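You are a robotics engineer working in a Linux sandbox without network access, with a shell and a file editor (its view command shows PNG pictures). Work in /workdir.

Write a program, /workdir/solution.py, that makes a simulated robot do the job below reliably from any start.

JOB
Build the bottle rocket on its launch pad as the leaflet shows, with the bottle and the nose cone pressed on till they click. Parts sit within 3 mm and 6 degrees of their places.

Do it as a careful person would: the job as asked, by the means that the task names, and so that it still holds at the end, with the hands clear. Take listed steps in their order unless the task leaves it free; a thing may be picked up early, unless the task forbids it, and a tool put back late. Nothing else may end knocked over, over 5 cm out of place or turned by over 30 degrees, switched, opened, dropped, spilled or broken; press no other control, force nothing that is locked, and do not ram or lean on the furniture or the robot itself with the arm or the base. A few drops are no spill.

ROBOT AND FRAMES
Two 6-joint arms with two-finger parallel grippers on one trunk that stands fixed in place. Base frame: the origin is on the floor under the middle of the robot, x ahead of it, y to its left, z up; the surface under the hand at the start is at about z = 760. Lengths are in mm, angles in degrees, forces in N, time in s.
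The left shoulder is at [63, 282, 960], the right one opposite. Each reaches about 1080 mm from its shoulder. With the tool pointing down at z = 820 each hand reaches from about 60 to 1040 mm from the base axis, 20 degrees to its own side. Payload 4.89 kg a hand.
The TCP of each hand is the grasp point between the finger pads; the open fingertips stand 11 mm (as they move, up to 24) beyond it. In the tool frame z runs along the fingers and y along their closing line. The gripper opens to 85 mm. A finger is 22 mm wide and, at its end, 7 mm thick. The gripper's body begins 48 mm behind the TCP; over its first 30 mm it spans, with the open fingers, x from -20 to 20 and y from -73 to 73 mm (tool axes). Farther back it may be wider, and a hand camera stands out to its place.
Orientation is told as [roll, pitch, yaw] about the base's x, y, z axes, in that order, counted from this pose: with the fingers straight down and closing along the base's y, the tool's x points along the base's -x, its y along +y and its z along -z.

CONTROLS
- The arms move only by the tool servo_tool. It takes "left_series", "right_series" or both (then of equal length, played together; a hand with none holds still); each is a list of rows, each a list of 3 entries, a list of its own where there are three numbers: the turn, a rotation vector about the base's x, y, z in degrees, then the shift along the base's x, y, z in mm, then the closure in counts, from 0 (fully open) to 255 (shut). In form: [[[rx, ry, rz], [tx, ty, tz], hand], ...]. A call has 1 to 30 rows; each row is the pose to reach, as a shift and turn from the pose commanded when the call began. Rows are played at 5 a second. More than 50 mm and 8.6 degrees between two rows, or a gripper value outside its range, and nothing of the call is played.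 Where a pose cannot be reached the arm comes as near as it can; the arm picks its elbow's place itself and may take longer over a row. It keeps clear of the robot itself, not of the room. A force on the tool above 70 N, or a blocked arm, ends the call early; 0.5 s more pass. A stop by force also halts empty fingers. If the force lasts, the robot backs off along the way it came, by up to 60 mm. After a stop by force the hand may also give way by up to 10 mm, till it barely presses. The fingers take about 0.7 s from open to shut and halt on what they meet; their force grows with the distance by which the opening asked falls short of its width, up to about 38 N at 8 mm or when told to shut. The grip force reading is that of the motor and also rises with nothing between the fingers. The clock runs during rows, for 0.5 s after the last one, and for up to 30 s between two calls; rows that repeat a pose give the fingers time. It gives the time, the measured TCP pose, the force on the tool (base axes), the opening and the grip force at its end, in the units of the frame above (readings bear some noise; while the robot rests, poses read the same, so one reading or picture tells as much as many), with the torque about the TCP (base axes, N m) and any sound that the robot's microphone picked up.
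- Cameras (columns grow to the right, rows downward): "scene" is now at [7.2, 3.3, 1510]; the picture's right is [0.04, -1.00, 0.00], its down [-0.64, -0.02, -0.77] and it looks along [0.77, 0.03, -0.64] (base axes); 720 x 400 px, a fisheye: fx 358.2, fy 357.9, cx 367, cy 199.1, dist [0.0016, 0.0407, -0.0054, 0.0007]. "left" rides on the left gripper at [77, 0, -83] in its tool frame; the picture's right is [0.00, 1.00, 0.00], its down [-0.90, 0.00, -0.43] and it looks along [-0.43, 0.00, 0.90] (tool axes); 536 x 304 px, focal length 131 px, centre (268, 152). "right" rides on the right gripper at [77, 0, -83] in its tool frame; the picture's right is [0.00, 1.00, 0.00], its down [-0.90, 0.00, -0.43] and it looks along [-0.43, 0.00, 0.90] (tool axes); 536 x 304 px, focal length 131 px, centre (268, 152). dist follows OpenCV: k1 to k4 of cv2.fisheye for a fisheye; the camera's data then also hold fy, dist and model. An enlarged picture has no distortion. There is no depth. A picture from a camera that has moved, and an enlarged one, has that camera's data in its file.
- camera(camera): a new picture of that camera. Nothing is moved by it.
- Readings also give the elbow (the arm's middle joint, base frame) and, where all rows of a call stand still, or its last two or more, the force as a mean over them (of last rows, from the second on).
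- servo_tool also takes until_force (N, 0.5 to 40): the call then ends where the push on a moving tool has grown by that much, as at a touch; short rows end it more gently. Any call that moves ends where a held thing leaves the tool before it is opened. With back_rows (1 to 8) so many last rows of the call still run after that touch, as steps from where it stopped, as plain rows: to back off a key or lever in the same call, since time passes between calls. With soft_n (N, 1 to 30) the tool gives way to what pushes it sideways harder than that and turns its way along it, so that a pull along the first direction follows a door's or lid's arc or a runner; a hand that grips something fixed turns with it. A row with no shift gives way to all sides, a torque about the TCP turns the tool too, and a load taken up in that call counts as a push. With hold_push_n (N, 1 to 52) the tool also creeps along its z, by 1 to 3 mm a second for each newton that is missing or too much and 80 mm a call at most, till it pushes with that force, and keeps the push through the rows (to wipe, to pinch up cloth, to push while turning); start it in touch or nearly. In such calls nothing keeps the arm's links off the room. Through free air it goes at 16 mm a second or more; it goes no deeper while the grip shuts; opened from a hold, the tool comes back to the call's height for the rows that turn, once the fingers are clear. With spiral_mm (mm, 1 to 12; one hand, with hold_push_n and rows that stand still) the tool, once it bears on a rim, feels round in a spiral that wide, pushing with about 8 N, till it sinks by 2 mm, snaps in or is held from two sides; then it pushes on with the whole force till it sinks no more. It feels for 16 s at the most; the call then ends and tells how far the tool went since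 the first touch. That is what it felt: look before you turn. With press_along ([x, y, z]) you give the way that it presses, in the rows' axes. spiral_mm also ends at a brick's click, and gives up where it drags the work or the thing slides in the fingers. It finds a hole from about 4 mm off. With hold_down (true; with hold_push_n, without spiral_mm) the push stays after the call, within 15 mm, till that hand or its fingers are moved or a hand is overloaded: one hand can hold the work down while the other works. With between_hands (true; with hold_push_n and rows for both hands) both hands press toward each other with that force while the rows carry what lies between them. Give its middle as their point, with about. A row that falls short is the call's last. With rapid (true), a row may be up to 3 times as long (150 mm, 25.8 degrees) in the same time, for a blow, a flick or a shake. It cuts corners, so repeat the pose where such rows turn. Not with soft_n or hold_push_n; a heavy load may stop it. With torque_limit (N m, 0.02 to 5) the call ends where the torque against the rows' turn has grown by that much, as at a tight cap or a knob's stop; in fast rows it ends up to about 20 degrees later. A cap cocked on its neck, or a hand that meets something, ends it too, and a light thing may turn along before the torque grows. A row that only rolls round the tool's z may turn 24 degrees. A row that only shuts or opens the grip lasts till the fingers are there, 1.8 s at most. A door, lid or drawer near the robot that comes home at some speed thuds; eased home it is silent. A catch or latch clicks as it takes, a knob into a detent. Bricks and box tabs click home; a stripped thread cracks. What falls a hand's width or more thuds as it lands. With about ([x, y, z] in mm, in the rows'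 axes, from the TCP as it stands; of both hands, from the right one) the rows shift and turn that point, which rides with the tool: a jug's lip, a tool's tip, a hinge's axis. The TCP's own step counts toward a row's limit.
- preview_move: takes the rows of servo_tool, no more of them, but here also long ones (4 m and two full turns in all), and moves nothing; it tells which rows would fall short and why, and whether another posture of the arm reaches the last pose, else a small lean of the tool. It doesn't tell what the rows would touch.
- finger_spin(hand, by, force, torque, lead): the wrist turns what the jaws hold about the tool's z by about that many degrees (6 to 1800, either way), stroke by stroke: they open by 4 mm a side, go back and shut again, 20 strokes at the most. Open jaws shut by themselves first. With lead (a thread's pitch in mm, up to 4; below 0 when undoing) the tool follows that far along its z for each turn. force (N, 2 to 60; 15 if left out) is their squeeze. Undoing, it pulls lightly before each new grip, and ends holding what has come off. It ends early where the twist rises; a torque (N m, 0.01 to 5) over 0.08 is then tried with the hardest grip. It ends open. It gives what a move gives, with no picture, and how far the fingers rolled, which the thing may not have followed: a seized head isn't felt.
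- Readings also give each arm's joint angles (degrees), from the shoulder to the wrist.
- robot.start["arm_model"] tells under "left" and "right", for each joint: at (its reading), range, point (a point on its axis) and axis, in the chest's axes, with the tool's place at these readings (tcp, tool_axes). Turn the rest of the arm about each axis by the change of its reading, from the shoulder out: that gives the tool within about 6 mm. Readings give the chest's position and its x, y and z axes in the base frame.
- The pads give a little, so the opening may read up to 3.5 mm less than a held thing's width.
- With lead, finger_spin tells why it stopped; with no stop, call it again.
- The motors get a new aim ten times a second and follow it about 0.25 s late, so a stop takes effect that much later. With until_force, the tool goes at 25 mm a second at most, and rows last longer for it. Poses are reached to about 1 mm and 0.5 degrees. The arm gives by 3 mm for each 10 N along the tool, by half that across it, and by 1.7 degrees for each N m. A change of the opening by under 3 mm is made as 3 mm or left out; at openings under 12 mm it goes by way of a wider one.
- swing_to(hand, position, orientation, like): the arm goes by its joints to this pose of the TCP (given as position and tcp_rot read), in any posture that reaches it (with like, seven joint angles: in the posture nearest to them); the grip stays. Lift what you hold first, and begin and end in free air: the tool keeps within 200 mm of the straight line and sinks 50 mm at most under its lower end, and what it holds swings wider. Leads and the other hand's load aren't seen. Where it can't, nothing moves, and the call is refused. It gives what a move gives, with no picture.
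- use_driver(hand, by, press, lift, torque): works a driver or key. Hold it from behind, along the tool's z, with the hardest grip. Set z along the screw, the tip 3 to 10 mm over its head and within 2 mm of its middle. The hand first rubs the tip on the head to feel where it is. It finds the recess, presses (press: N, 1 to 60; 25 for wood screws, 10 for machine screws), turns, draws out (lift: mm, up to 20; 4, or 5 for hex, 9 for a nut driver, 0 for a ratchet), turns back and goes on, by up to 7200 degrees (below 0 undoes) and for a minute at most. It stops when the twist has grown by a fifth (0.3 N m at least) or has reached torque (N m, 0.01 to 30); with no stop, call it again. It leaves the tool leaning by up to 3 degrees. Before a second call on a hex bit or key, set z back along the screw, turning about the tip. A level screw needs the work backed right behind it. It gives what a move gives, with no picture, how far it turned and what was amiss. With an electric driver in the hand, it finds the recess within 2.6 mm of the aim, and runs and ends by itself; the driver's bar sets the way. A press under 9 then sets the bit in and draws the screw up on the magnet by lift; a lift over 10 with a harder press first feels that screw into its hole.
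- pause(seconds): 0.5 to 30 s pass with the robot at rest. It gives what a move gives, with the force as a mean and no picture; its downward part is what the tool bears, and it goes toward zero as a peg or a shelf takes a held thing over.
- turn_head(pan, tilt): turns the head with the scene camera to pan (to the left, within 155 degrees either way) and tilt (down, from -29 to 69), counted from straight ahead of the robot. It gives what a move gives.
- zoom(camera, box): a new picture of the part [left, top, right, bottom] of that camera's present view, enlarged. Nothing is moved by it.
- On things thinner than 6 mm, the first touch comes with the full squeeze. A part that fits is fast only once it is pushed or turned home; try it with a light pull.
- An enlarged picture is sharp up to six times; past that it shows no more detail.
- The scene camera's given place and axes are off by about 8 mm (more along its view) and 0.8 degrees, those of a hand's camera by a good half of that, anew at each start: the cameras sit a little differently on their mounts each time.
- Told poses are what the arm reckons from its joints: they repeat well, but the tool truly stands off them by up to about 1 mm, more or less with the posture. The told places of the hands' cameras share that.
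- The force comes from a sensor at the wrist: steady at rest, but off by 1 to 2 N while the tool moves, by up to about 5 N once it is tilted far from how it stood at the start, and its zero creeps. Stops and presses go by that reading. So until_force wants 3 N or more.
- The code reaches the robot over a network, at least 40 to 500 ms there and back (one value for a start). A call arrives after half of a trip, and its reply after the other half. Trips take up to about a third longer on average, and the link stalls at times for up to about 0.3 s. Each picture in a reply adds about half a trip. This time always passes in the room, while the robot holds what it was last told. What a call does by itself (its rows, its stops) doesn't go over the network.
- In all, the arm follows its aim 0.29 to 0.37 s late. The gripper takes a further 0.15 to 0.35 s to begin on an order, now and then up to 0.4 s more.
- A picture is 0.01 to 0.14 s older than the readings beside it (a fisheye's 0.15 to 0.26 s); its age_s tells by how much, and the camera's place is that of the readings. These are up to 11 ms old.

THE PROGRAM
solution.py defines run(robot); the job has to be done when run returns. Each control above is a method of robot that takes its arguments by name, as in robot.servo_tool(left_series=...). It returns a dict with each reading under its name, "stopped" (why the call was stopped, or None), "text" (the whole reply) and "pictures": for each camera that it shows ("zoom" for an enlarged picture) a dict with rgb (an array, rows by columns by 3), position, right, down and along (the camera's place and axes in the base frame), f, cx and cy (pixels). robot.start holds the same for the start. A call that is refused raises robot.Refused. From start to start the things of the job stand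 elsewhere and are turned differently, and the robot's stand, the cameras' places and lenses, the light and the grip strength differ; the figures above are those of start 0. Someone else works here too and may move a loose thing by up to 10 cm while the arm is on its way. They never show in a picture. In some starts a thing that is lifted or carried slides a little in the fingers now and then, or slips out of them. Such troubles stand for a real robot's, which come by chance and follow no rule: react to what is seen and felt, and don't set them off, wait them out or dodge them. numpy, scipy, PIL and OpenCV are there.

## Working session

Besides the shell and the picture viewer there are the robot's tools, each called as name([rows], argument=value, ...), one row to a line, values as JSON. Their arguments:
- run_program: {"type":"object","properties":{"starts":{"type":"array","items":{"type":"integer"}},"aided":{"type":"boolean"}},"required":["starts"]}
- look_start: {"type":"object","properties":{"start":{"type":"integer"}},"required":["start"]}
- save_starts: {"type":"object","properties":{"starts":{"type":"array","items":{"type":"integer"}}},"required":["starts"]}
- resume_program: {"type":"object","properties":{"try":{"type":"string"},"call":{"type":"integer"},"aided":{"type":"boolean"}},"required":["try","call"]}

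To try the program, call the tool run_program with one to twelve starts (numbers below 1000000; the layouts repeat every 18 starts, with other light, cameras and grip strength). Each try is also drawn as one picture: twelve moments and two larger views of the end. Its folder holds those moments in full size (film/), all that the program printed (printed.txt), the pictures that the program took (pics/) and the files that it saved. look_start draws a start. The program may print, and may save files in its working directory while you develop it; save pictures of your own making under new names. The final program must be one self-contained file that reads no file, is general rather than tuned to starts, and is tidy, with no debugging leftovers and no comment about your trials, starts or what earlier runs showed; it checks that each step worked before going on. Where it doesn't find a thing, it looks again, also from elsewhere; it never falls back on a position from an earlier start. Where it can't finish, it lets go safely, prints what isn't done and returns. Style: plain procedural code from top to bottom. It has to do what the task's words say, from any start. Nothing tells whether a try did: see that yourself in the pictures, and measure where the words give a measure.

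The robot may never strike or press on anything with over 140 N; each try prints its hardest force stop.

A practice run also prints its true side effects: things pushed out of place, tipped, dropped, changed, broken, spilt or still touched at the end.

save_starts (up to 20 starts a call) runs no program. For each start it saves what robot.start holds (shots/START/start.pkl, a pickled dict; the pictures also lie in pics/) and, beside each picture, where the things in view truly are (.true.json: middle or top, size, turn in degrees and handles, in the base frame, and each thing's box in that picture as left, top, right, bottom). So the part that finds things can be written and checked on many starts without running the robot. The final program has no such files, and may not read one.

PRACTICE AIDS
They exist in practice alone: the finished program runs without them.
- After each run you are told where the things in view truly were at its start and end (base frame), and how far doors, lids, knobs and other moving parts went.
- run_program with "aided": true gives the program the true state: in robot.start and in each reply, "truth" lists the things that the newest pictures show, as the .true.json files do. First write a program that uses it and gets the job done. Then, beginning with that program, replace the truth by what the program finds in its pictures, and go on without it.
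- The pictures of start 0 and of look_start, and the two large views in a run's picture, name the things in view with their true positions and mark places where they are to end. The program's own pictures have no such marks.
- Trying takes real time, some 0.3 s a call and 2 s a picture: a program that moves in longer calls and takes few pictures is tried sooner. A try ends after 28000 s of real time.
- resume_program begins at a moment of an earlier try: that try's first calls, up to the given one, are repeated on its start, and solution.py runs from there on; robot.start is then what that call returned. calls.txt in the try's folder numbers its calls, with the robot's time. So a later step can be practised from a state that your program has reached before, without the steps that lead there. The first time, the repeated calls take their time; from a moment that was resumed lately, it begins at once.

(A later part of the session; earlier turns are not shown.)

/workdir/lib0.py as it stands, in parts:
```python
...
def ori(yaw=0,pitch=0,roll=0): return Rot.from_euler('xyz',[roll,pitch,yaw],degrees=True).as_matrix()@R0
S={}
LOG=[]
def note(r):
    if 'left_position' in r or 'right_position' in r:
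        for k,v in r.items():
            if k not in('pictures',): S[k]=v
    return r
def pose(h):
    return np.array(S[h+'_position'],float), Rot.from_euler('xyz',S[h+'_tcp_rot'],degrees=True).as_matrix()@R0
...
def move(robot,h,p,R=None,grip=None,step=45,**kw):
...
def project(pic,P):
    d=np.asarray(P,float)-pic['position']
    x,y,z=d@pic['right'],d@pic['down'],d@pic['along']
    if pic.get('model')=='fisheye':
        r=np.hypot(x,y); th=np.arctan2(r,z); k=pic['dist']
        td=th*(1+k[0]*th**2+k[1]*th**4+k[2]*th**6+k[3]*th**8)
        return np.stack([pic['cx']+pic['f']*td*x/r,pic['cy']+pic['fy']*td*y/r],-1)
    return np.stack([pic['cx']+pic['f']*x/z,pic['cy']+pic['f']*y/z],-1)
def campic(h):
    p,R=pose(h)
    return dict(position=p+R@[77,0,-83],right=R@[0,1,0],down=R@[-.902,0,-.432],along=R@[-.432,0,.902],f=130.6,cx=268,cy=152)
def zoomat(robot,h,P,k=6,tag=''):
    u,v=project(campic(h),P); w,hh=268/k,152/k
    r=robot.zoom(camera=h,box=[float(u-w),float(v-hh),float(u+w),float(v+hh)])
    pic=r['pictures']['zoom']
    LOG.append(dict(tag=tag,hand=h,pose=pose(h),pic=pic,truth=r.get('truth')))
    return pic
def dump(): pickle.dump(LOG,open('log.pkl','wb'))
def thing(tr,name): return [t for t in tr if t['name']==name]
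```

View /tmp/a.png

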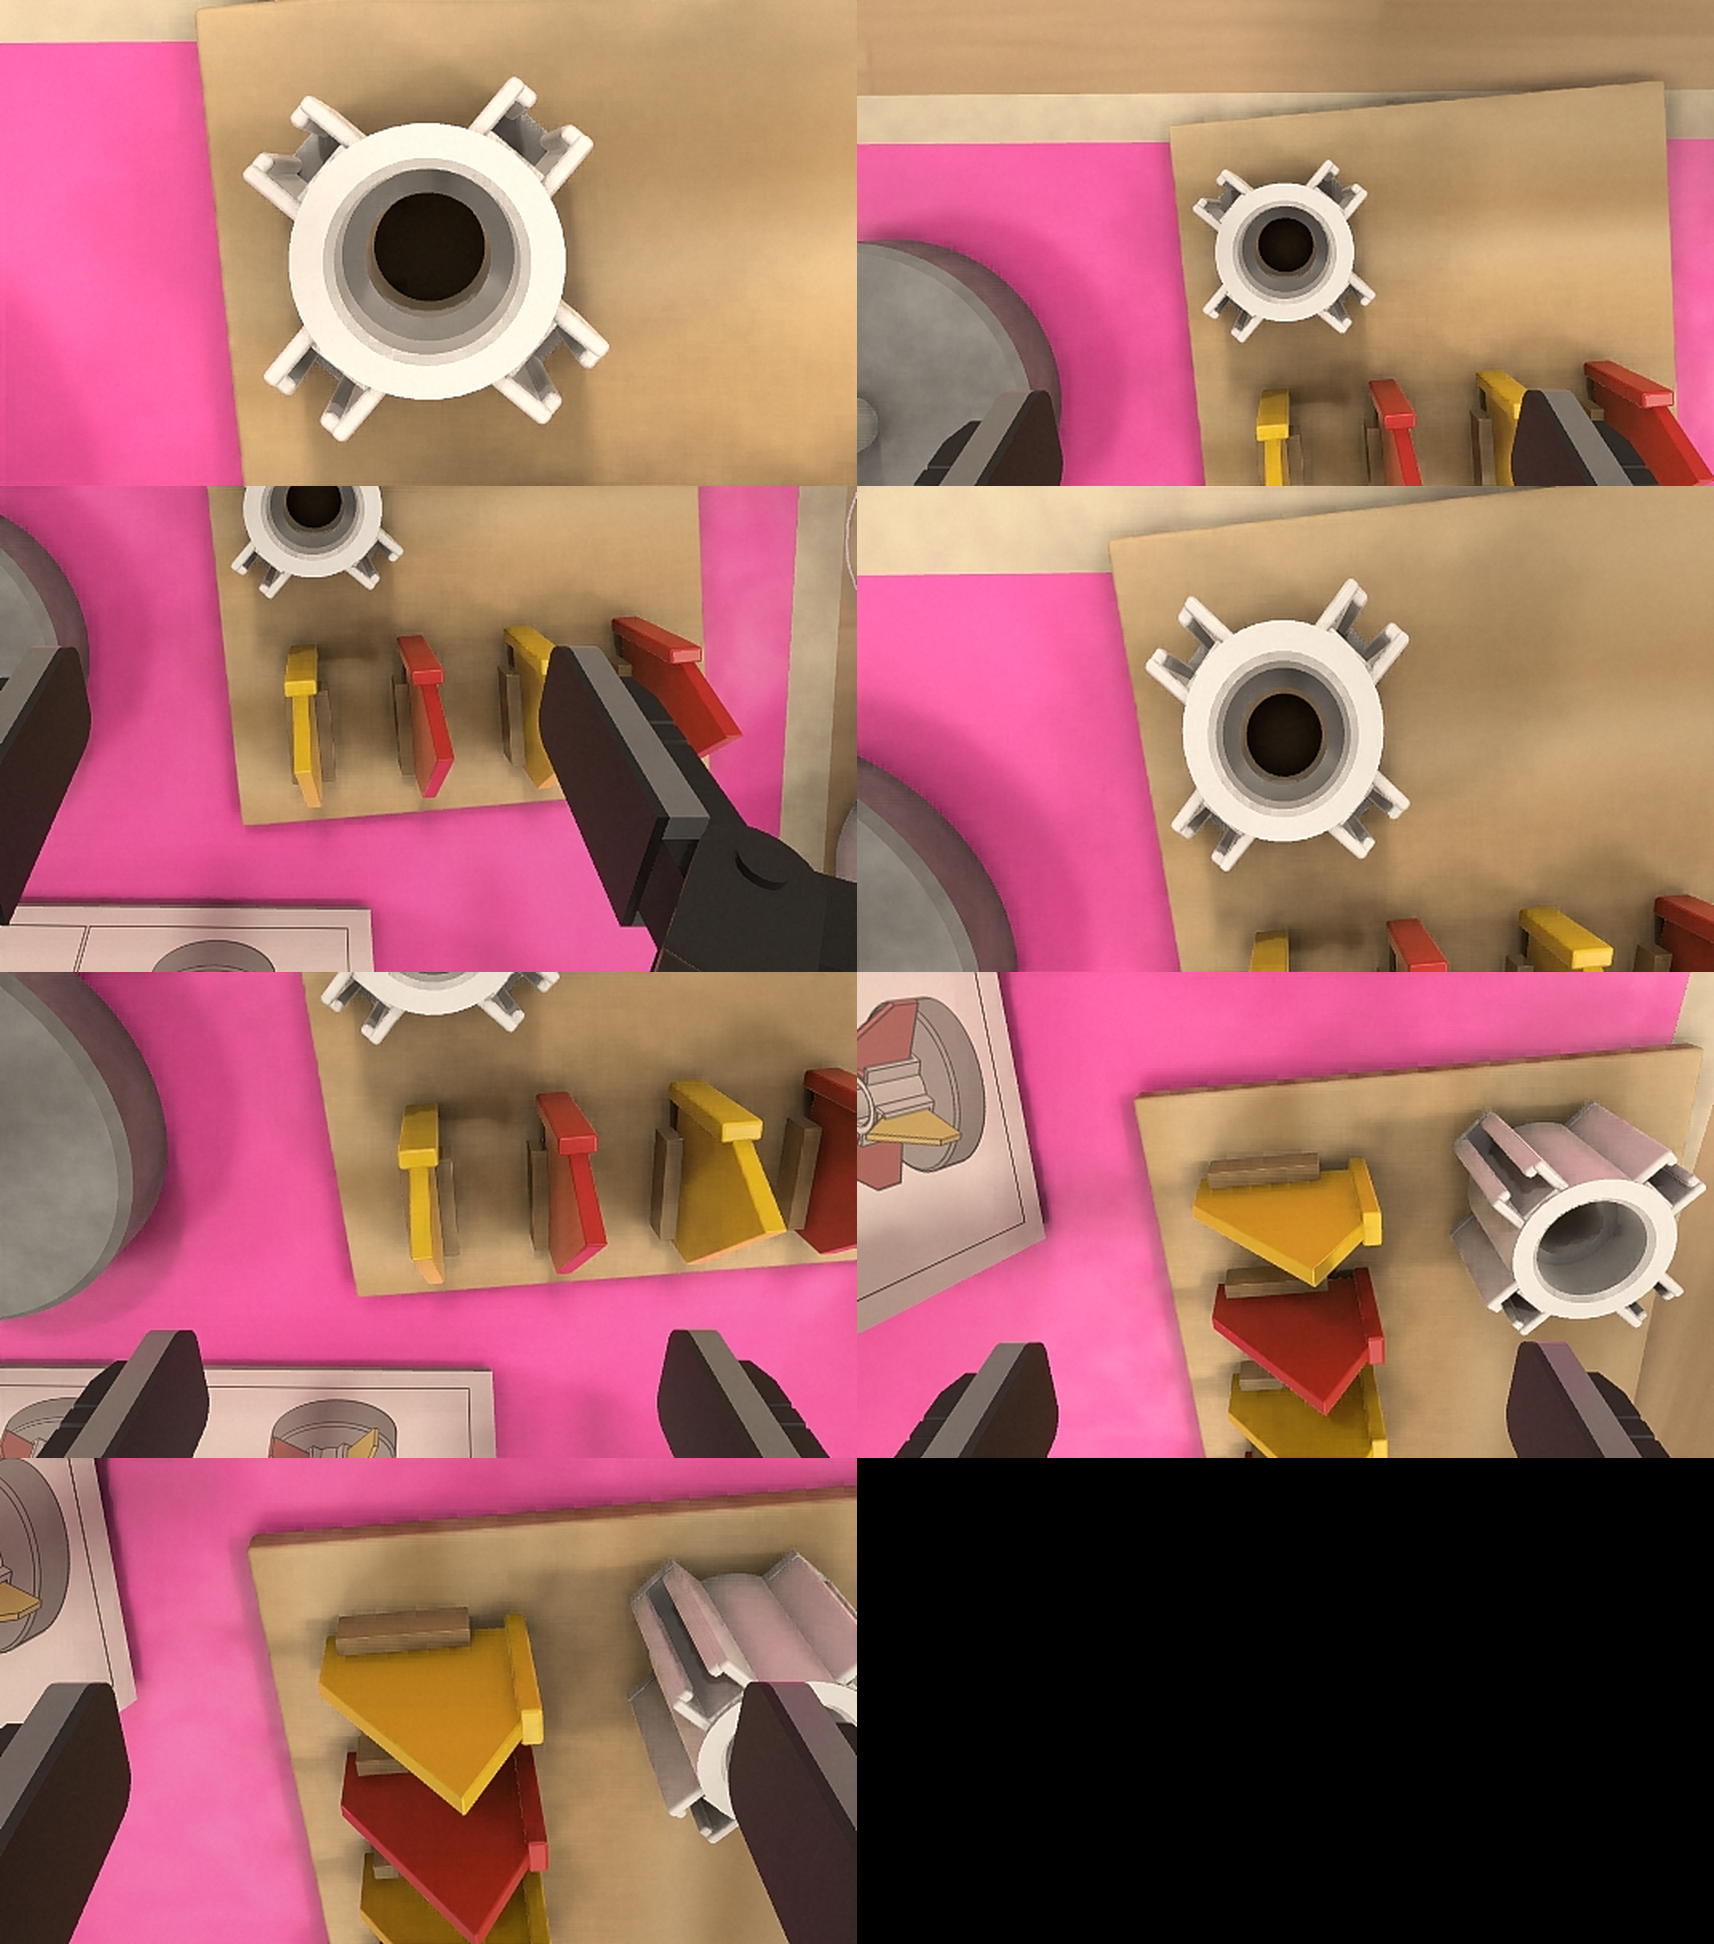

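```bash
cd /workdir; cat >> lib0.py <<'E'
def joints(h,p,R):
    s=1 if h=='left' else -1
    z=R[:,2]; W=np.asarray(p,float)-242*z-[60,420*s,960]
    psi=np.arctan2(W[1],W[0])+s*np.arcsin(134/np.hypot(W[0],W[1]))
    f=np.array([np.cos(psi),np.sin(psi),0]); n=np.array([-f[1],f[0],0])
    e=np.cross(z,n); e/=np.linalg.norm(e)
    K=W-100*e; a,b=K@f,K[2]; d=np.hypot(a,b)
    c=(d*d-425**2-392.2**2)/(2*425*392.2)
    q3=np.arccos(np.clip(c,-1,1))
    q2=np.arctan2(a,b)-np.arctan2(392.2*np.sin(q3),425+392.2*np.cos(q3))
    q4=q2+q3+np.arctan2(e[2],e@f)
    q5=np.arccos(s*z@n)
    q6=s*np.arctan2(e@R[:,1],-e@R[:,0])
    return np.degrees([-s*psi,q2,0,q3,q4,q5,q6]),817.2-d,K[2]+960
E
python3 - <<'E'
import pickle
exec(open('/workdir/lib0.py').read())
np.set_printoptions(precision=1,suppress=True,linewidth=200)
for s in range(18):
    d=pickle.load(open(f'/workdir/shots/{s}/start.pkl','rb')); note(d)
    o=[]
    for h in('left','right'):
        p,R=pose(h); pic=d['pictures'][h]
        o+=[p.round(0),(joints(h,p,R)[0]-d[h+'_joint angles']),R.T@(pic['position']-p),pic['f']]
    print(s,*o,d['head pan, tilt'],d['chest position'],d['pictures']['scene']['f'])
print(joints('left',[843.2, 206.6, 896.0],ori(-.1,20.9,-.1)))
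E
```

```text
0 [ 643.  296. 1031.] [-0. -0.  0.  0.  0.  0.  2.] [ 76.8   0.2 -82.9] 130.6 [ 520. -208. 1058.] [ -0.   -0.1   0.    0.   -0.1   0.  -18.8] [ 78.6   0.9 -83.7] 130.6 [2.1, 39.8] [-0.1, 0.0, 960.0] 358.2
1 [ 574.  296. 1025.] [ 0.  -0.   0.  -0.  -0.   0.   2.2] [ 76.9  -0.1 -82.7] 130.6 [ 613. -208. 1014.] [  0.    0.    0.    0.    0.    0.  -15.9] [ 75.8   1.7 -84. ] 130.6 [-5.9, 59.7] [-0.1, -0.2, 959.7] 358.2
2 [ 579.  355. 1116.] [ 0.  -0.   0.   0.1  0.   0.  15.4] [ 76.7  -0.2 -83.1] 130.6 [ 555.  -76. 1106.] [ -0.    0.    0.    0.   -0.    0.2 -43.8] [ 75.4  -0.2 -83.7] 130.6 [-1.8, 48.9] [-0.1, -0.0, 960.0] 358.2
3 [ 529.  183. 1023.] [ -0.   -0.    0.    0.    0.    0.  -23.8] [ 76.4   0.3 -82.7] 130.6 [ 525. -198. 1096.] [ -0.  -0.   0.   0.  -0.   0. -21.] [ 78.6   0.8 -83.9] 130.6 [-23.8, 33.3] [-0.2, 0.0, 960.0] 358.2
4 [ 555.  287. 1032.] [ 0.  -0.1  0.   0.1  0.   0.   0.2] [ 76.6   0.4 -83.1] 130.6 [ 543. -140. 1074.] [  0.1  -0.1   0.    0.    0.1  -0.  -32.7] [ 77.3   0.9 -83.9] 130.6 [4.8, 40.7] [-0.1, 0.3, 960.0] 358.2
5 [ 637.  396. 1094.] [-0.  0.  0.  0.  0.  0. 22.] [ 76.6   0.  -83.1] 130.6 [ 542. -144. 1095.] [ -0.   -0.1   0.    0.   -0.    0.1 -31.8] [ 78.3   0.4 -83.7] 130.6 [1.9, 40.7] [0.0, 0.0, 960.2] 358.2
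6 [ 617.  280. 1087.] [ 0.  -0.   0.   0.  -0.1 -0.  -1.2] [ 76.8   0.2 -82.9] 130.6 [ 685. -268. 1035.] [-0.  -0.   0.   0.   0.   0.  -3.4] [ 78.2  -0.4 -83.6] 130.6 [-11.9, 42.1] [-0.1, -0.1, 959.9] 358.2
7 [ 653.  428. 1063.] [ 0.  -0.   0.   0.1  0.1 -0.1 27.8] [ 76.9   0.7 -83.2] 130.6 [ 547. -126. 1027.] [  0.   -0.1   0.    0.1   0.1   0.2 -35.3] [ 78.8   0.9 -84.1] 130.6 [2.3, 62.0] [0.0, -0.1, 959.9] 358.2
8 [ 637.  216. 1065.] [  0.1  -0.1   0.    0.    0.   -0.  -13.8] [ 76.6  -0.3 -82.8] 130.6 [ 692. -316. 1019.] [ 0.  -0.   0.   0.   0.   0.   5.5] [ 75.4  -0.1 -83.7] 130.6 [-8.8, 53.1] [0.0, 0.0, 959.9] 358.2
9 [ 621.  317. 1084.] [ 0.  -0.1  0.   0.1  0.   0.   6.4] [ 76.9   0.2 -82.9] 130.6 [ 613. -159. 1077.] [ -0.   -0.    0.    0.1   0.1   0.2 -25.3] [ 78.2  -0.4 -83.6] 130.6 [3.6, 41.5] [-0.1, -0.1, 960.0] 358.2
10 [ 535.  164. 1087.] [ -0.   -0.    0.    0.1   0.   -0.2 -27.7] [ 76.7  -0.2 -82.8] 130.6 [ 670. -362. 1035.] [ 0.  -0.1  0.   0.1  0.  -0.4 14.2] [ 75.1   0.1 -83.6] 130.6 [-27.8, 20.3] [0.1, 0.1, 960.1] 358.2
11 [ 519.  362. 1055.] [-0.  -0.1  0.   0.  -0.1  0.2 19.7] [ 76.8  -0.  -82.8] 130.6 [ 572. -184. 1104.] [ -0.1  -0.    0.    0.1  -0.    0.  -22.1] [ 78.    0.9 -83.5] 130.6 [11.6, 43.3] [0.0, -0.2, 960.1] 358.2
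12 [ 559.  229. 1028.] [  0.   -0.    0.    0.1   0.    0.2 -12.8] [ 77.1  -0.2 -83.1] 130.6 [ 648. -357. 1070.] [-0.   0.   0.   0.  -0.  -0.4 13.8] [ 76.1  -1.4 -83.5] 130.6 [0.6, 63.5] [-0.1, -0.1, 960.0] 358.2
13 [ 622.  272. 1078.] [ 0.1  0.   0.   0.1 -0.   0.  -2.9] [ 76.7   0.5 -83.2] 130.6 [ 612. -166. 1052.] [ -0.   -0.1   0.    0.1   0.1   0.2 -24. ] [ 78.7  -0.5 -84. ] 130.6 [-4.0, 41.7] [0.0, -0.2, 959.9] 358.2
14 [ 515.  224. 1082.] [  0.1  -0.    0.   -0.   -0.    0.  -15.5] [ 77.3   0.3 -82.8] 130.6 [ 499. -254. 1116.] [ 0.   0.   0.   0.   0.   0.  -8.2] [ 77.4  -2.3 -84. ] 130.6 [-10.1, 44.1] [0.0, -0.1, 960.0] 358.2
15 [ 630.  327. 1028.] [-0.  -0.   0.   0.   0.   0.2  8.2] [ 76.4   0.2 -83.1] 130.6 [ 584. -151. 1093.] [ -0.   -0.1   0.    0.1  -0.    0.  -28. ] [ 78.3   0.8 -84. ] 130.6 [-2.7, 44.2] [0.0, -0.1, 960.0] 358.2
16 [ 620.  452. 1103.] [-0.   0.1  0.  -0.1 -0.   0.  34.3] [ 76.8  -0.1 -82.9] 130.6 [ 546. -128. 1058.] [ -0.   -0.1   0.    0.1   0.2   0.2 -34.6] [ 77.8   0.9 -84. ] 130.6 [3.4, 43.2] [0.1, 0.0, 960.1] 358.2
17 [ 625.  272. 1033.] [ 0.  -0.   0.   0.  -0.   0.  -2.8] [ 77.1   0.3 -83. ] 130.6 [ 643. -255. 1074.] [-0.1 -0.1  0.   0.1 -0.   0.  -6.2] [ 77.8  -0.1 -83.6] 130.6 [6.8, 56.6] [-0.1, -0.1, 959.8] 358.2
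(array([ 5.2, 73. ,  0. ,  6.2, 58.4, 91.9, -4.7]), np.float64(1.1968376289188427), np.float64(1157.615858972372))
```

```bash
cd /workdir; sed -i 's/q5=np.arccos(s\*z@n)/q5=np.arccos(-s*z@n)/; s/q6=s\*np.arctan2/q6=-s*np.arctan2/' lib0.py
python3 - <<'E'
import re
s=open('/workdir/lib0.py').read()
s=s.replace("u,v=project(campic(h),P); w,hh=268/k,152/k\n","u,v=project(campic(h),P); w,hh=268/k,152/k\n    u=np.clip(u,w,536-w); v=np.clip(v,hh,304-hh)\n")
s+='''
def viewpose(P,yaw,dist,tilt):
    """tool pose whose camera looks at P from dist, the view tilted from the vertical"""
    R=ori(yaw,25.6-tilt)
    c=np.asarray(P,float)-dist*(R@[-.432,0,.902])
    return c-R@[77,0,-83],R
'''
open('/workdir/lib0.py','w').write(s)
E
cat > body.py <<'E'
def run(robot):
    note(robot.start); tr=robot.start['truth']
    col=np.array(thing(tr,'fin collar')[0]['centre']); pad=np.array(thing(tr,'launch pad')[0]['centre'])
    fins=[np.array(t['centre']) for t in thing(tr,'rocket fin')]
    fins.sort(key=lambda f:f[1])
    cone=np.array(thing(tr,'nose cone')[0]['centre']); bot=np.array(thing(tr,'rocket bottle')[0]['centre'])
    def see(h,P,yaw,dist,tilt,ks,tag):
        p,R=viewpose(P,yaw,dist,tilt); q,m,_=joints(h,p,R)
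        if m<5 or p[2]<870: print('skip',tag,yaw,m,p); return
        move(robot,h,p,R)
        print(tag,p.round(1),S[h+'_position'],S[h+'_tcp_rot'],q.round(1),S[h+'_joint angles'])
        for k in ks: zoomat(robot,h,P,k,tag)
    c=col+[0,0,15]
    for yaw,dist,tilt,ks in ((0,180,0,(5,2)),(0,210,45,(5,2)),(-60,200,30,(5,2)),(-120,200,20,(5,2)),(-40,300,25,(2,)),(60,200,30,(5,2)),(120,200,20,(5,2))):
        see('left',c,yaw,dist,tilt,ks,'collar')
    see('left',fins[0],90,230,45,(5,),'fin')
    see('left',fins[0],45,230,45,(5,),'fin')
    see('left',fins[0],0,210,30,(5,),'fin')
    see('left',pad+[0,0,0],0,240,0,(3,),'pad')
    see('left',pad+[0,0,0],0,300,55,(5,),'pad')
    see('left',pad+[0,0,0],-70,240,35,(3,),'pad')
    move(robot,'left',[600,300,1000],ori(0,0))
    for g in (0,100,200,255):
        move(robot,'left',[600,300,1000],ori(0,0),grip=g); note(robot.pause(seconds=1))
        print(g,S['left_grip_width'],S['left_gripper_force'])
        p,R=pose('left'); zoomat(robot,'left',p,3 if g<150 else 5,'finger%d'%g)
    sc=robot.camera(camera='scene')['pictures']['scene']
    u,v=project(sc,p+[0,0,70]); LOG.append(dict(tag='grip',pic=robot.zoom(camera='scene',box=[u-60,v-60,u+60,v+60])['pictures']['zoom']))
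    for P,yaw,dist,tilt,ks,tag in ((cone,0,220,0,(4,2),'cone'),(cone,0,280,58,(6,2),'cone'),(cone,60,240,35,(4,2),'cone'),(bot,0,220,0,(3,),'bot'),(bot,-70,240,20,(3,2),'bot'),(bot,70,240,20,(3,2),'bot'),(pad,0,240,30,(3,),'pad')):
        see('right',P,yaw,dist,tilt,ks,tag)
    dump()
E
cat lib0.py body.py > solution.py
```

```text
(no output)
```

run_program(starts=[15], aided=true)

```text
start 15: the program ran to its end; ended at 86 s after 62 calls; force stops 0; side effects: none; picture: runs/004_start15/film.png
truly, at the start (base frame, mm): launch pad middle [718.0, 24.0, 802.0], turned -81.0 degrees; fin collar middle [662.0, 222.0, 791.0], turned -95.0 degrees; rocket fin middle [751.0, 275.0, 800.0], turned -5.0 degrees; rocket fin middle [748.0, 235.0, 800.0], turned -5.0 degrees; rocket fin middle [744.0, 195.0, 800.0], turned -5.0 degrees; rocket fin middle [741.0, 155.0, 800.0], turned -5.0 degrees; rocket bottle middle [775.0, -178.0, 794.0], turned -32.0 degrees; nose cone middle [676.0, -192.0, 805.0], turned -89.0 degrees; short bottle sleeve middle [675.0, 405.0, 804.0], turned -90.0 degrees; rocket first parts board middle [704.0, 219.0, 770.0], turned -95.0 degrees; tall bottle sleeve middle [675.0, 535.0, 817.0], turned -90.0 degrees; plain bank tube middle [805.0, 410.0, 810.0], turned -90.0 degrees; rocket second parts board middle [708.0, -230.0, 772.0], turned -89.0 degrees; slotted card lid middle [805.0, 540.0, 767.0], turned -90.0 degrees; glue gun switch middle [715.0, -416.0, 846.0], turned to -12.0 degrees (shut -12.0, open 12.0); card ear middle [928.0, 490.0, 783.0], turned -75.0 degrees
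truly, at the end (base frame, mm): launch pad middle [718.0, 24.0, 802.0], turned -81.0 degrees; fin collar middle [662.0, 222.0, 791.0], turned -95.0 degrees; rocket fin middle [751.0, 275.0, 800.0], turned -5.0 degrees; rocket fin middle [748.0, 235.0, 800.0], turned -5.0 degrees; rocket fin middle [744.0, 195.0, 800.0], turned -5.0 degrees; rocket fin middle [741.0, 155.0, 800.0], turned -5.0 degrees; rocket bottle middle [775.0, -178.0, 794.0], turned -32.0 degrees; nose cone middle [676.0, -192.0, 805.0], turned -89.0 degrees; short bottle sleeve middle [675.0, 405.0, 804.0], turned -90.0 degrees; leaflet middle [920.0, -40.0, 893.0], turned -90.0 degrees; rocket first parts board middle [704.0, 219.0, 770.0], turned -95.0 degrees; tall bottle sleeve middle [675.0, 535.0, 817.0], turned -90.0 degrees; rocket second parts board middle [708.0, -230.0, 772.0], turned -89.0 degrees; plain bank tube middle [805.0, 410.0, 810.0], turned -90.0 degrees; slotted card lid middle [805.0, 540.0, 767.0], turned -90.0 degrees; paper rose middle [915.0, 452.0, 770.0], turned -170.0 degrees
truly, parts that move: glue gun switch turns from -12 (shut) to 12 (open) degrees: -12 at the start, -12 to -12 on the way, -12 at the end; glue gun trigger slides from 0 (shut) to 10 (open) mm: -0 at the start, -0 to -0 on the way, -0 at the end

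collar [661.9 221.9 903.9] [661.7, 221.9, 903.9] [0.1, 5.6, -120.1] [   8.    25.1    0.    96.3  123.4   95.2 -112.1] [8.0, 25.0, 0.0, 96.4, 123.6, 95.2, -112.2]
collar [623.2 254.5 994.1] [623.8, 254.3, 993.9] [0.2, 0.7, -39.9] [  3.3  14.4   0.   95.7 109.6  90.4 -36.7] [3.5, 14.5, 0.0, 95.6, 109.7, 90.6, -36.4]
collar [653.6 207.4 902.4] [653.1, 207.9, 903.0] [0.0, -4.5, 60.1] [  9.   24.8   0.   96.6 123.   94.1  69. ] [9.0, 24.8, 0.0, 96.7, 123.1, 94.2, 69.0]
collar [661.9 222.1 903.9] [661.5, 221.7, 903.5] [-0.3, 5.6, 120.0] [  4.2  23.6   0.   98.8 125.5  85.4 124.3] [4.3, 23.6, 0.0, 99.0, 126.0, 85.5, 124.5]
fin [741.   92.6 910. ] [741.3, 92.5, 910.3] [0.3, -19.1, 89.7] [ 21.2  45.9   0.   59.6  98.3 108.  112.3] [21.1, 46.0, 0.0, 59.4, 98.0, 107.8, 112.0]
fin [696.9 110.9 910. ] [696.7, 110.7, 910.2] [0.0, -19.4, 45.2] [ 21.   33.    0.   86.3 127.5 107.7  64.7] [21.0, 33.1, 0.0, 86.2, 127.4, 107.7, 64.9]
fin [719.2 155.  905.1] [719.5, 155.4, 904.7] [0.1, -4.6, -0.1] [ 11.3  32.9   0.   84.1 121.3  90.9  11.3] [11.3, 32.9, 0.0, 84.2, 121.6, 90.9, 11.2]
skip pad 0 -4.797770724440284 [751.61391395  24.         933.9046534 ]
pad [580.1  24.  939.6] [580.0, 23.6, 939.4] [-0.3, -29.6, 0.1] [ 30.9  21.3   0.  108.1 155.2 104.6  27.5] [30.9, 21.4, 0.0, 108.3, 155.8, 104.5, 27.5]
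pad [701.5  69.2 929.3] [701.0, 69.8, 929.5] [0.1, -9.3, -70.1] [ 15.5  32.9   0.   80.9 119.3  82.4 -54.1] [15.5, 32.8, 0.0, 81.1, 119.4, 82.5, -54.1]
0 85.3 0.0
100 52.4 0.0
200 18.4 0.0
255 0.0 31.8
cone [ 709.6 -192.   916.9] [709.2, -192.2, 916.7] [-0.1, 25.6, 0.1] [ 7.  45.3  0.  56.5 76.4 87.   6.3] [7.1, 45.3, 0.0, 56.6, 76.5, 87.1, 6.3]
cone [ 548.  -192.   924.6] [548.7, -191.7, 924.9] [0.5, -32.4, 0.0] [ 14.1   9.3   0.  131.3 172.2  97.5  12. ] [13.8, 9.3, 0.0, 131.3, 172.3, 96.9, 11.7]
cone [ 651.9 -233.7  932.3] [651.6, -234.0, 932.4] [-0.1, -9.4, 60.0] [  1.8  19.1   0.  101.4 125.5  82.  -57.8] [1.8, 19.0, 0.0, 101.6, 125.7, 82.1, -57.8]
skip bot 0 4.052713412468279 [ 808.61092007 -178.          905.90237376]
bot [ 770.4 -165.3  929.4] [770.2, -165.0, 929.1] [-0.4, 5.6, -70.0] [  7.7  39.2   0.   68.1 106.1  84.5  77.7] [7.8, 39.5, 0.0, 67.6, 105.5, 84.6, 77.6]
bot [ 770.4 -190.7  929.4] [770.9, -190.9, 929.1] [0.4, 5.6, 69.9] [  9.2  40.    0.   66.4 103.6  94.9 -60.7] [9.1, 40.3, 0.0, 65.9, 103.0, 94.7, -60.7]
pad [681.2  24.  933. ] [680.3, 24.2, 933.5] [-0.2, -4.3, 0.0] [ 26.1  38.6   0.   70.  112.5  91.9  26. ] [26.2, 38.6, 0.0, 69.9, 112.3, 92.1, 26.1]
```

```bash
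cd /workdir; D=$(ls -d runs/* | tail -1); ls $D; cat > lg.py <<'E'
import pickle,numpy as np,sys
from PIL import Image,ImageDraw
np.set_printoptions(precision=2,suppress=True,linewidth=200)
def sheet(ims,out,cols=3,scale=1.0,labels=None):
    ims=[Image.fromarray(i) if isinstance(i,np.ndarray) else i for i in ims]
    if scale!=1: ims=[i.resize((int(i.width*scale),int(i.height*scale)),Image.LANCZOS) for i in ims]
    w=max(i.width for i in ims);h=max(i.height for i in ims)
    W=Image.new('RGB',(w*cols,h*((len(ims)+cols-1)//cols)))
    d=ImageDraw.Draw(W)
    for k,i in enumerate(ims):
        W.paste(i,((k%cols)*w,(k//cols)*h))
        if labels: d.text(((k%cols)*w+3,(k//cols)*h+2),str(labels[k]),fill=(0,255,0),stroke_width=1,stroke_fill=(0,0,0))
    W.save(out)
E
python3 - <<E
from lg import *
L=pickle.load(open('$D/log.pkl','rb'))
for i,l in enumerate(L):
    if 'pose' in l and l['pic']['f']>300:
        p,R=l['pose'];c=l['pic']; print(i,l['tag'],R.T@(c['position']-p),R.T@c['along']*100,R.T@c['right']*100,c['f'],c['cx'],c['cy'])
I=[i for i,l in enumerate(L) if 'pose' in l and l['pic']['f']>300]
sheet([L[i]['pic']['rgb'] for i in I],'/tmp/a.png',4,0.9,[f"{i} {L[i]['tag']}" for i in I])
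Image.fromarray([l for l in L if l['tag']=='grip'][0]['pic']['rgb']).save('/tmp/b.png')
E
```

```text
calls.txt
film
film.png
log.pkl
pics
printed.txt
solution.py
0 collar [ 76.84   0.36 -82.88] [-43.16  -0.13  90.21] [  0.07 100.     0.18] 653.2 267.0 151.0
2 collar [ 76.47   0.43 -83.01] [-42.85  -0.05  90.35] [  0.06 100.     0.09] 653.2 271.0 152.0
4 collar [ 76.78   0.37 -82.88] [-43.04   0.06  90.27] [  0.08 100.    -0.04] 653.2 266.0 153.0
6 collar [ 77.2   -0.16 -83.16] [-43.08   0.07  90.25] [  0.16 100.    -0.  ] 653.2 268.0 152.5
9 collar [ 76.7   -0.17 -82.77] [-42.94  -0.11  90.31] [ -0.05 100.     0.09] 653.2 270.0 154.0
11 collar [ 77.13  -0.17 -82.97] [-42.9    0.03  90.34] [  0.04 100.    -0.02] 653.2 268.0 151.0
13 fin [ 76.7   -0.29 -83.18] [-42.97   0.02  90.3 ] [  0.16 100.     0.06] 653.2 268.0 150.5
14 fin [ 76.94  -0.22 -82.54] [-43.03  -0.01  90.27] [  0.11 100.     0.05] 653.2 268.5 152.0
15 fin [ 77.1   -0.2  -82.95] [-43.03  -0.02  90.27] [  0.22 100.     0.13] 653.2 269.5 153.5
16 pad [ 76.75   0.25 -82.94] [-43.    -0.02  90.28] [  0.14 100.     0.08] 653.2 265.5 153.0
17 pad [ 76.9   -0.07 -83.02] [-43.17   0.19  90.2 ] [  0.22 100.    -0.11] 391.7 267.7 150.8
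18 finger0 [ 76.81   0.3  -83.07] [-43.06  -0.06  90.26] [  0.16 100.     0.14] 392.0 268.0 30.3
19 finger100 [ 76.69   0.29 -82.93] [-42.95  -0.04  90.31] [  0.09 100.     0.09] 392.0 268.0 30.3
20 finger200 [ 76.77   0.09 -83.1 ] [-42.94  -0.06  90.32] [  0.12 100.     0.12] 653.2 268.0 -51.0
21 finger255 [ 76.84   0.01 -83.  ] [-43.09  -0.01  90.25] [  0.09 100.     0.06] 653.2 268.0 -51.0
23 cone [ 78.31   1.32 -82.91] [-43.07  -0.12  90.25] [  0.01 100.     0.14] 522.5 266.8 151.2
25 cone [ 77.36   0.74 -84.5 ] [-42.96  -0.07  90.3 ] [  0.1  100.     0.12] 783.3 273.1 153.5
27 cone [ 76.7    1.84 -83.86] [-43.03  -0.18  90.27] [ -0.07 100.     0.16] 522.5 267.6 151.2
29 bot [ 78.19  -0.99 -83.77] [-43.11   0.11  90.24] [  0.21 100.01  -0.02] 391.8 266.4 151.3
31 bot [ 76.68   1.64 -84.01] [-42.93  -0.02  90.32] [ -0.04 100.     0.  ] 392.0 268.6 151.8
33 pad [ 77.85   0.51 -83.57] [-43.05   0.14  90.26] [  0.18 100.    -0.07] 391.7 267.6 150.8
```

View /tmp/a.png

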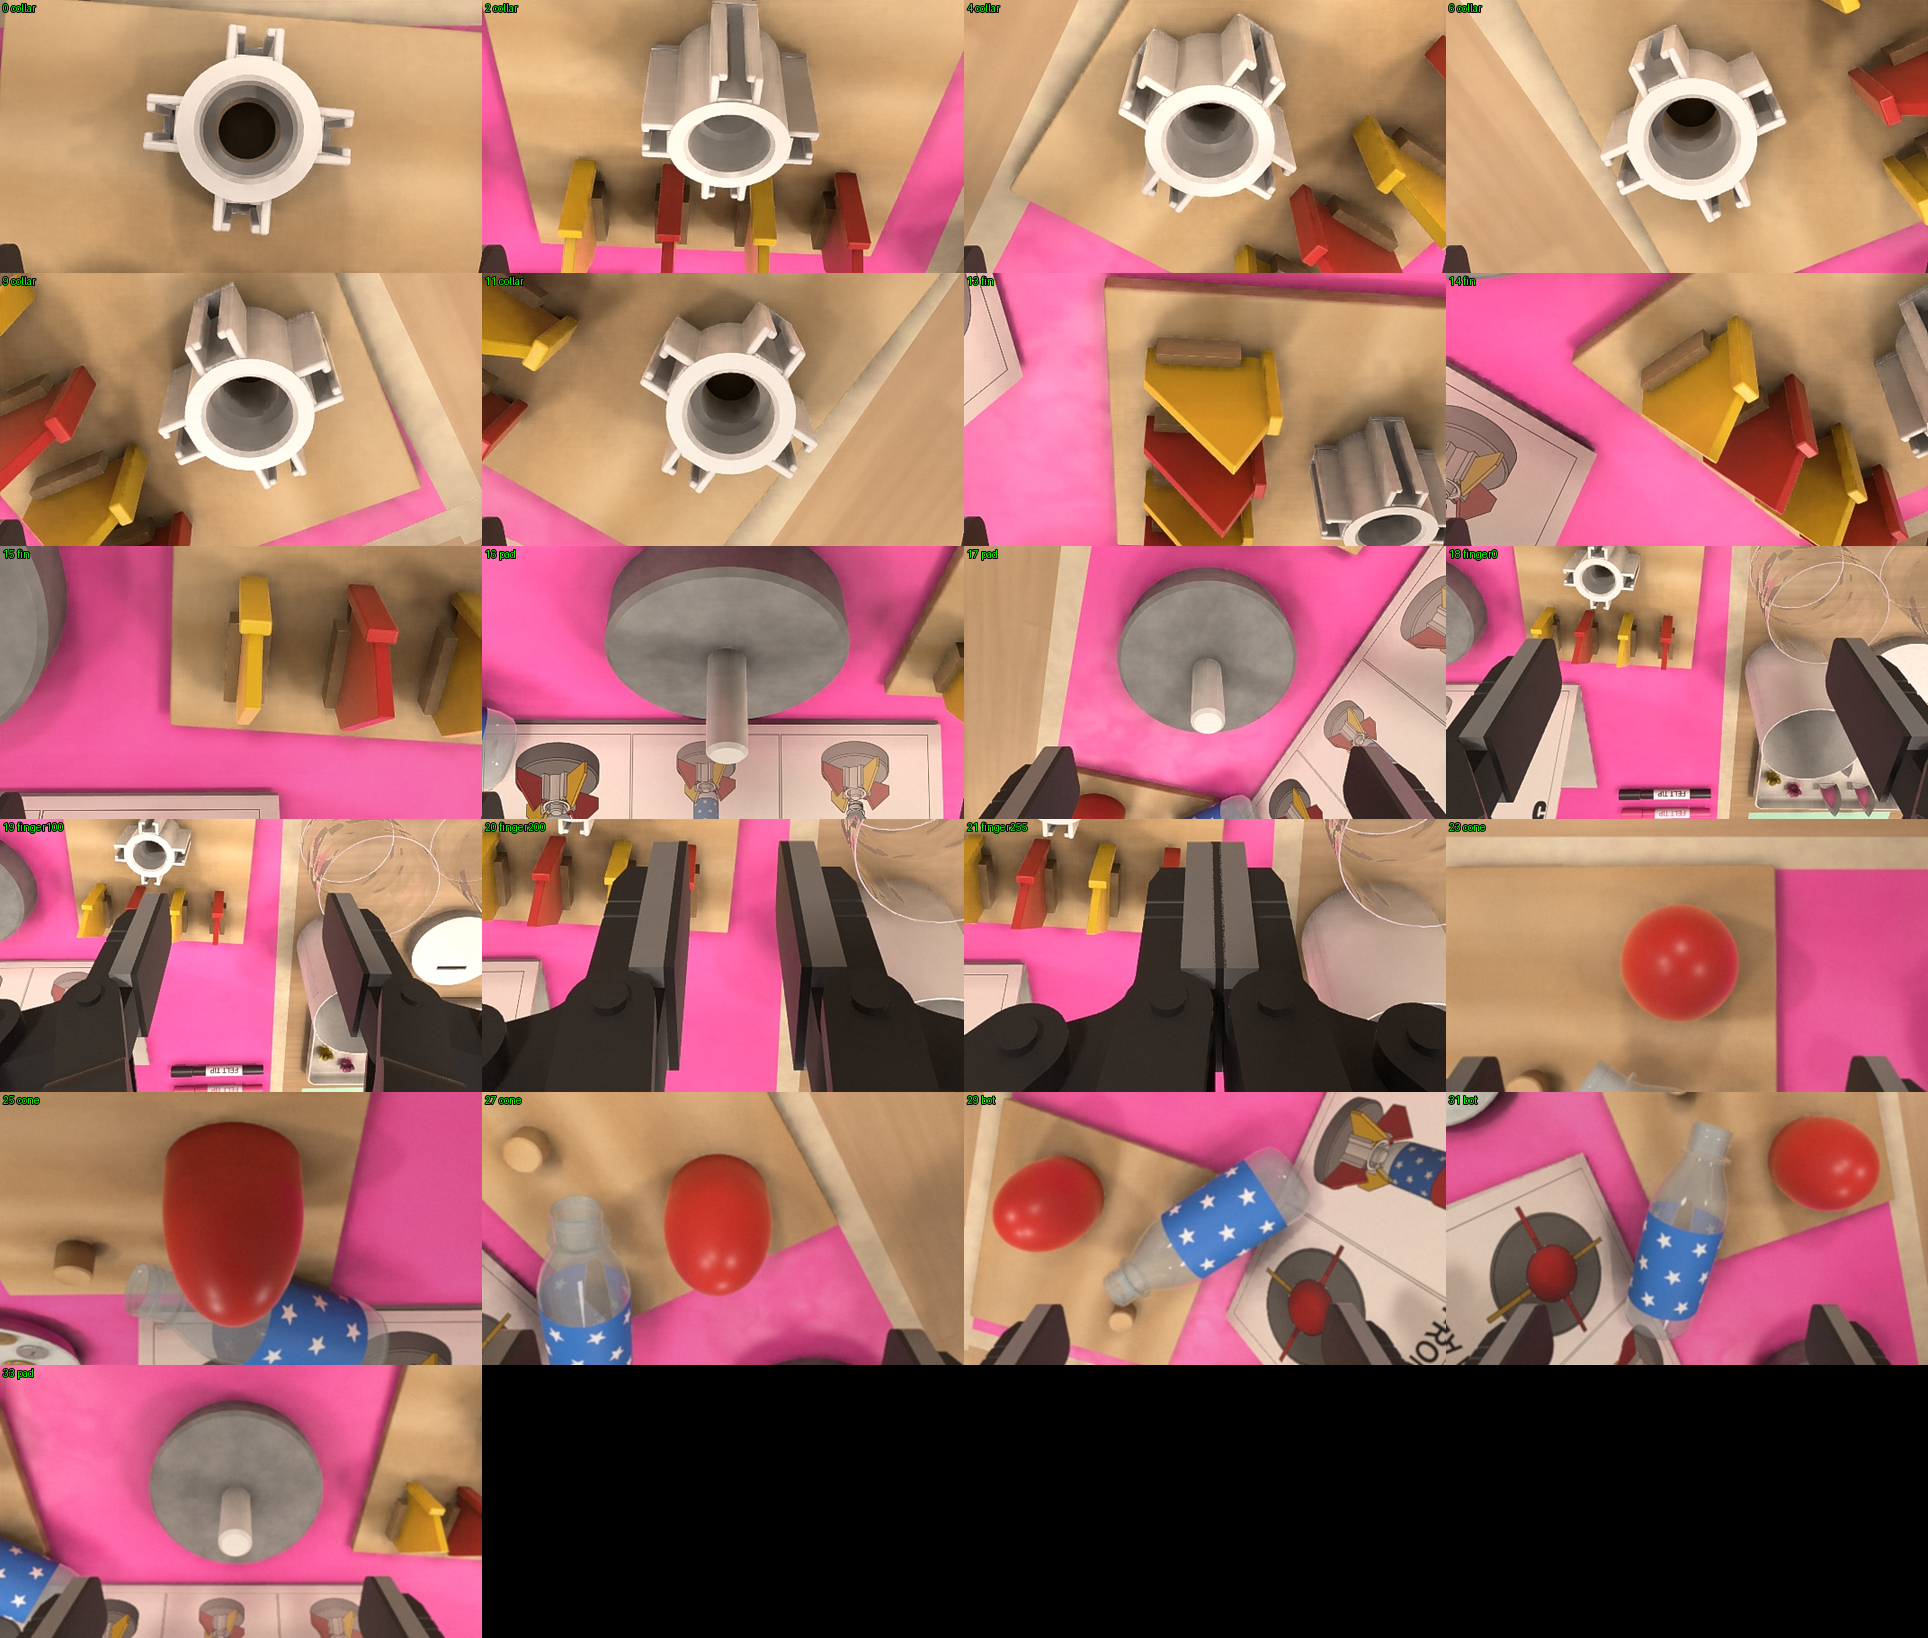

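View /tmp/b.png

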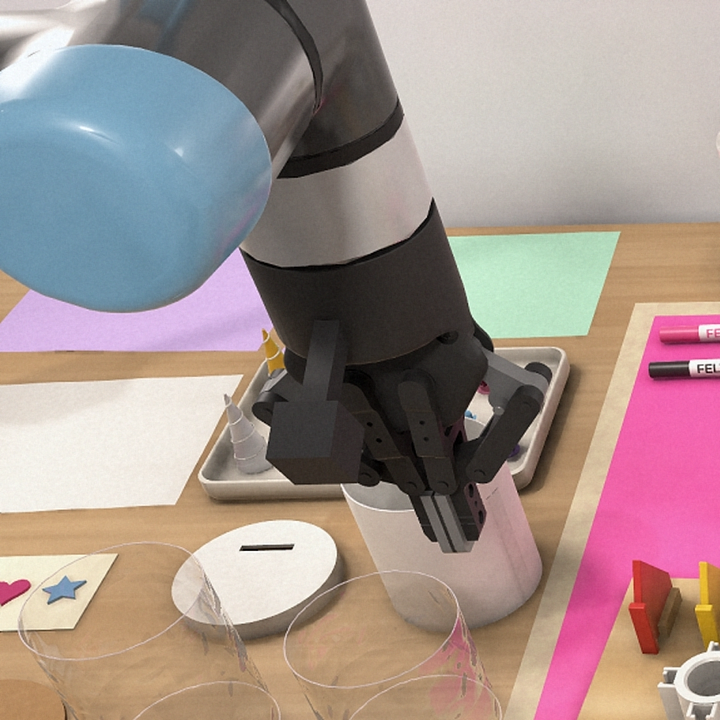

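```bash
cd /workdir; cat > ba.py <<'E'
from lg import *
import cv2
from scipy.optimize import least_squares
from scipy.spatial.transform import Rotation as Rot
exec(open('lib0.py').read())
MOUNT=np.array([[0,1,0],[-.9026,0,-.4305],[-.4305,0,.9026]]).T
def cam(l,x,mode):
    c=l['pic']; A=np.array([c['right'],c['down'],c['along']]).T
    U,_,V=np.linalg.svd(A); A=U@V
    pos=c['position'] if mode=='cam' else l['pose'][0]+A@MOUNT.T@[77,0,-83]
    return pos+A@x[:3], A@Rot.from_rotvec(x[3:6],degrees=True).as_matrix()
def rays(l,uv,x,mode):
    p,A=cam(l,x,mode); c=l['pic']
    d=np.c_[(uv-[c['cx'],c['cy']]+HALF)/c['f'],np.ones(len(uv))]@A.T
    return p,d/np.linalg.norm(d,axis=1)[:,None]
HALF=0.5
def feats(l):
    g=cv2.cvtColor(l['pic']['rgb'],cv2.COLOR_RGB2GRAY)
    k,d=cv2.SIFT_create(contrastThreshold=0.01,enable_precise_upscale=True).detectAndCompute(g,None)
    return np.array([q.pt for q in k]),d
def calib(L,mode,verbose=True):
    F=[feats(l) for l in L]; M=[]
    for i in range(len(L)):
        for j in range(i):
            if np.linalg.norm(L[i]['pic']['position']-L[j]['pic']['position'])<20: continue
            m=[a for a,b in cv2.BFMatcher().knnMatch(F[i][1],F[j][1],k=2) if a.distance<.75*b.distance]
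            if len(m)<4: continue
            a=F[i][0][[q.queryIdx for q in m]]; b=F[j][0][[q.trainIdx for q in m]]
            M.append((i,j,a,b))
    def gap(x,m):
        i,j,a,b=m; p,d=rays(L[i],a,x,mode); q,e=rays(L[j],b,x,mode)
        n=np.cross(d,e); s=np.linalg.norm(n,axis=1)
        return n@(q-p)/s, p+d*(np.einsum('ij,ij->i',np.cross(q-p,e),n)/s**2)[:,None]
    x=np.zeros(6)
    for thr in (12,4,1.5,1):
        K=[]
        for m in M:
            g,P=gap(x,m); k=(abs(g)<thr)&(P[:,2]>745)&(P[:,2]<900)
            if k.sum()>2: K.append((m[0],m[1],m[2][k],m[3][k]))
        f=lambda x:np.r_[np.concatenate([gap(x,m)[0] for m in K]),x[:3]/4*.3,x[3:]/.5*.3]
        r=least_squares(f,x,loss='soft_l1',f_scale=.3); x=r.x
    if verbose:
        P=np.concatenate([gap(x,m)[1] for m in K])
        print(mode,x,len(r.fun),'med',np.median(abs(r.fun)),'sd',np.sqrt(np.diag(np.linalg.inv(r.jac.T@r.jac)))*.3)
        print(np.histogram(P[:,2],np.arange(755,775))[0])
    return x
if __name__=='__main__':
    L=pickle.load(open(sys.argv[1],'rb'))
    for h in ('left','right'):
        for mode in('cam','tcp'):
            calib([l for l in L if l.get('hand')==h and 'finger' not in l['tag']],mode)
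E
python3 ba.py runs/004_start15/log.pkl
```

```text
cam [-2.23  0.95  7.2  -0.22  0.01  0.28] 321 med 0.2671780653789492 sd [0.1  0.12 0.17 0.03 0.03 0.05]
[ 2  2  1  5 14 32  9  8  5  4  3  2  5  6  8  3  1  8  2]
tcp [-2.12  1.11  6.98 -0.17 -0.03  0.25] 307 med 0.22470953488843629 sd [0.1  0.12 0.17 0.03 0.03 0.04]
[ 2  2  3  7 17 26 11  3  2  5  2  2  4  5  5  4  4  5  2]
cam [ 2.48 -3.47  1.58  0.1   0.13  0.15] 201 med 0.30421044481544257 sd [0.14 0.19 0.27 0.05 0.03 0.04]
[0 0 1 1 3 6 3 4 4 2 0 1 0 0 2 1 1 1 2]
tcp [ 2.55 -3.32  1.22  0.12  0.15  0.06] 200 med 0.28138525290265776 sd [0.14 0.21 0.26 0.05 0.03 0.04]
[0 1 1 2 5 5 6 2 1 1 1 0 1 2 1 0 1 1 3]
```

```bash
cd /workdir; cat > meas.py <<'E'
from ba import *
L=pickle.load(open('runs/004_start15/log.pkl','rb'))
X={'left':np.array([-2.15,1.05,7.05,-.19,-.01,.26]),'right':np.array([2.5,-3.4,1.4,.11,.14,.1])}
def proj(l,P):
    p,A=cam(l,X[l['hand']],'tcp'); c=l['pic']; q=(np.asarray(P,float)-p)@A
    return q[...,:2]/q[...,2:]*c['f']+[c['cx']-HALF,c['cy']-HALF]
def rect(l,o,a,b,ra,rb,s=8,grid=5):
    u=np.arange(ra[0],ra[1],1/s); v=np.arange(rb[1],rb[0],-1/s)
    P=np.asarray(o,float)+u[None,:,None]*np.asarray(a,float)+v[:,None,None]*np.asarray(b,float)
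    m=proj(l,P).astype(np.float32)
    im=cv2.remap(l['pic']['rgb'],m[...,0],m[...,1],cv2.INTER_CUBIC)
    for t in range(int(np.ceil(ra[0]/grid))*grid,int(ra[1]),grid):
        for w in range(int(np.ceil(rb[0]/grid))*grid,int(rb[1]),grid):
            x,y=int(round((t-ra[0])*s)),int(round((rb[1]-w)*s))
            cv2.circle(im,(x,y),2 if t%(2*grid)==0 and w%(2*grid)==0 else 1,(0,0,255) if t and w else (0,200,0),-1)
        if t%(2*grid)==0: cv2.putText(im,str(t),(int((t-ra[0])*s)-8,im.shape[0]-3),0,.4,(0,0,0))
    for w in range(int(np.ceil(rb[0]/grid))*grid,int(rb[1]),grid):
        if w%(2*grid)==0: cv2.putText(im,str(w),(0,int((rb[1]-w)*s)+4),0,.4,(0,0,0))
    return im
def dirs(y): y=np.radians(y); return np.array([np.cos(y),np.sin(y),0]),np.array([-np.sin(y),np.cos(y),0])
Z=np.array([0,0,1.])
if __name__=='__main__':
    a,b=dirs(-5)
    ims=[rect(L[i],[662,222,814],a,b,(-35,35),(-35,35),11) for i in (0,4)]
    ims+=[rect(L[13],np.array([741,155,769])-b*o,a,Z,(-35,35),(-3,67),11) for o in (2,5)]
    sheet(ims,'/tmp/a.png',2)
E
python3 meas.py
```

```text
(no output)
```

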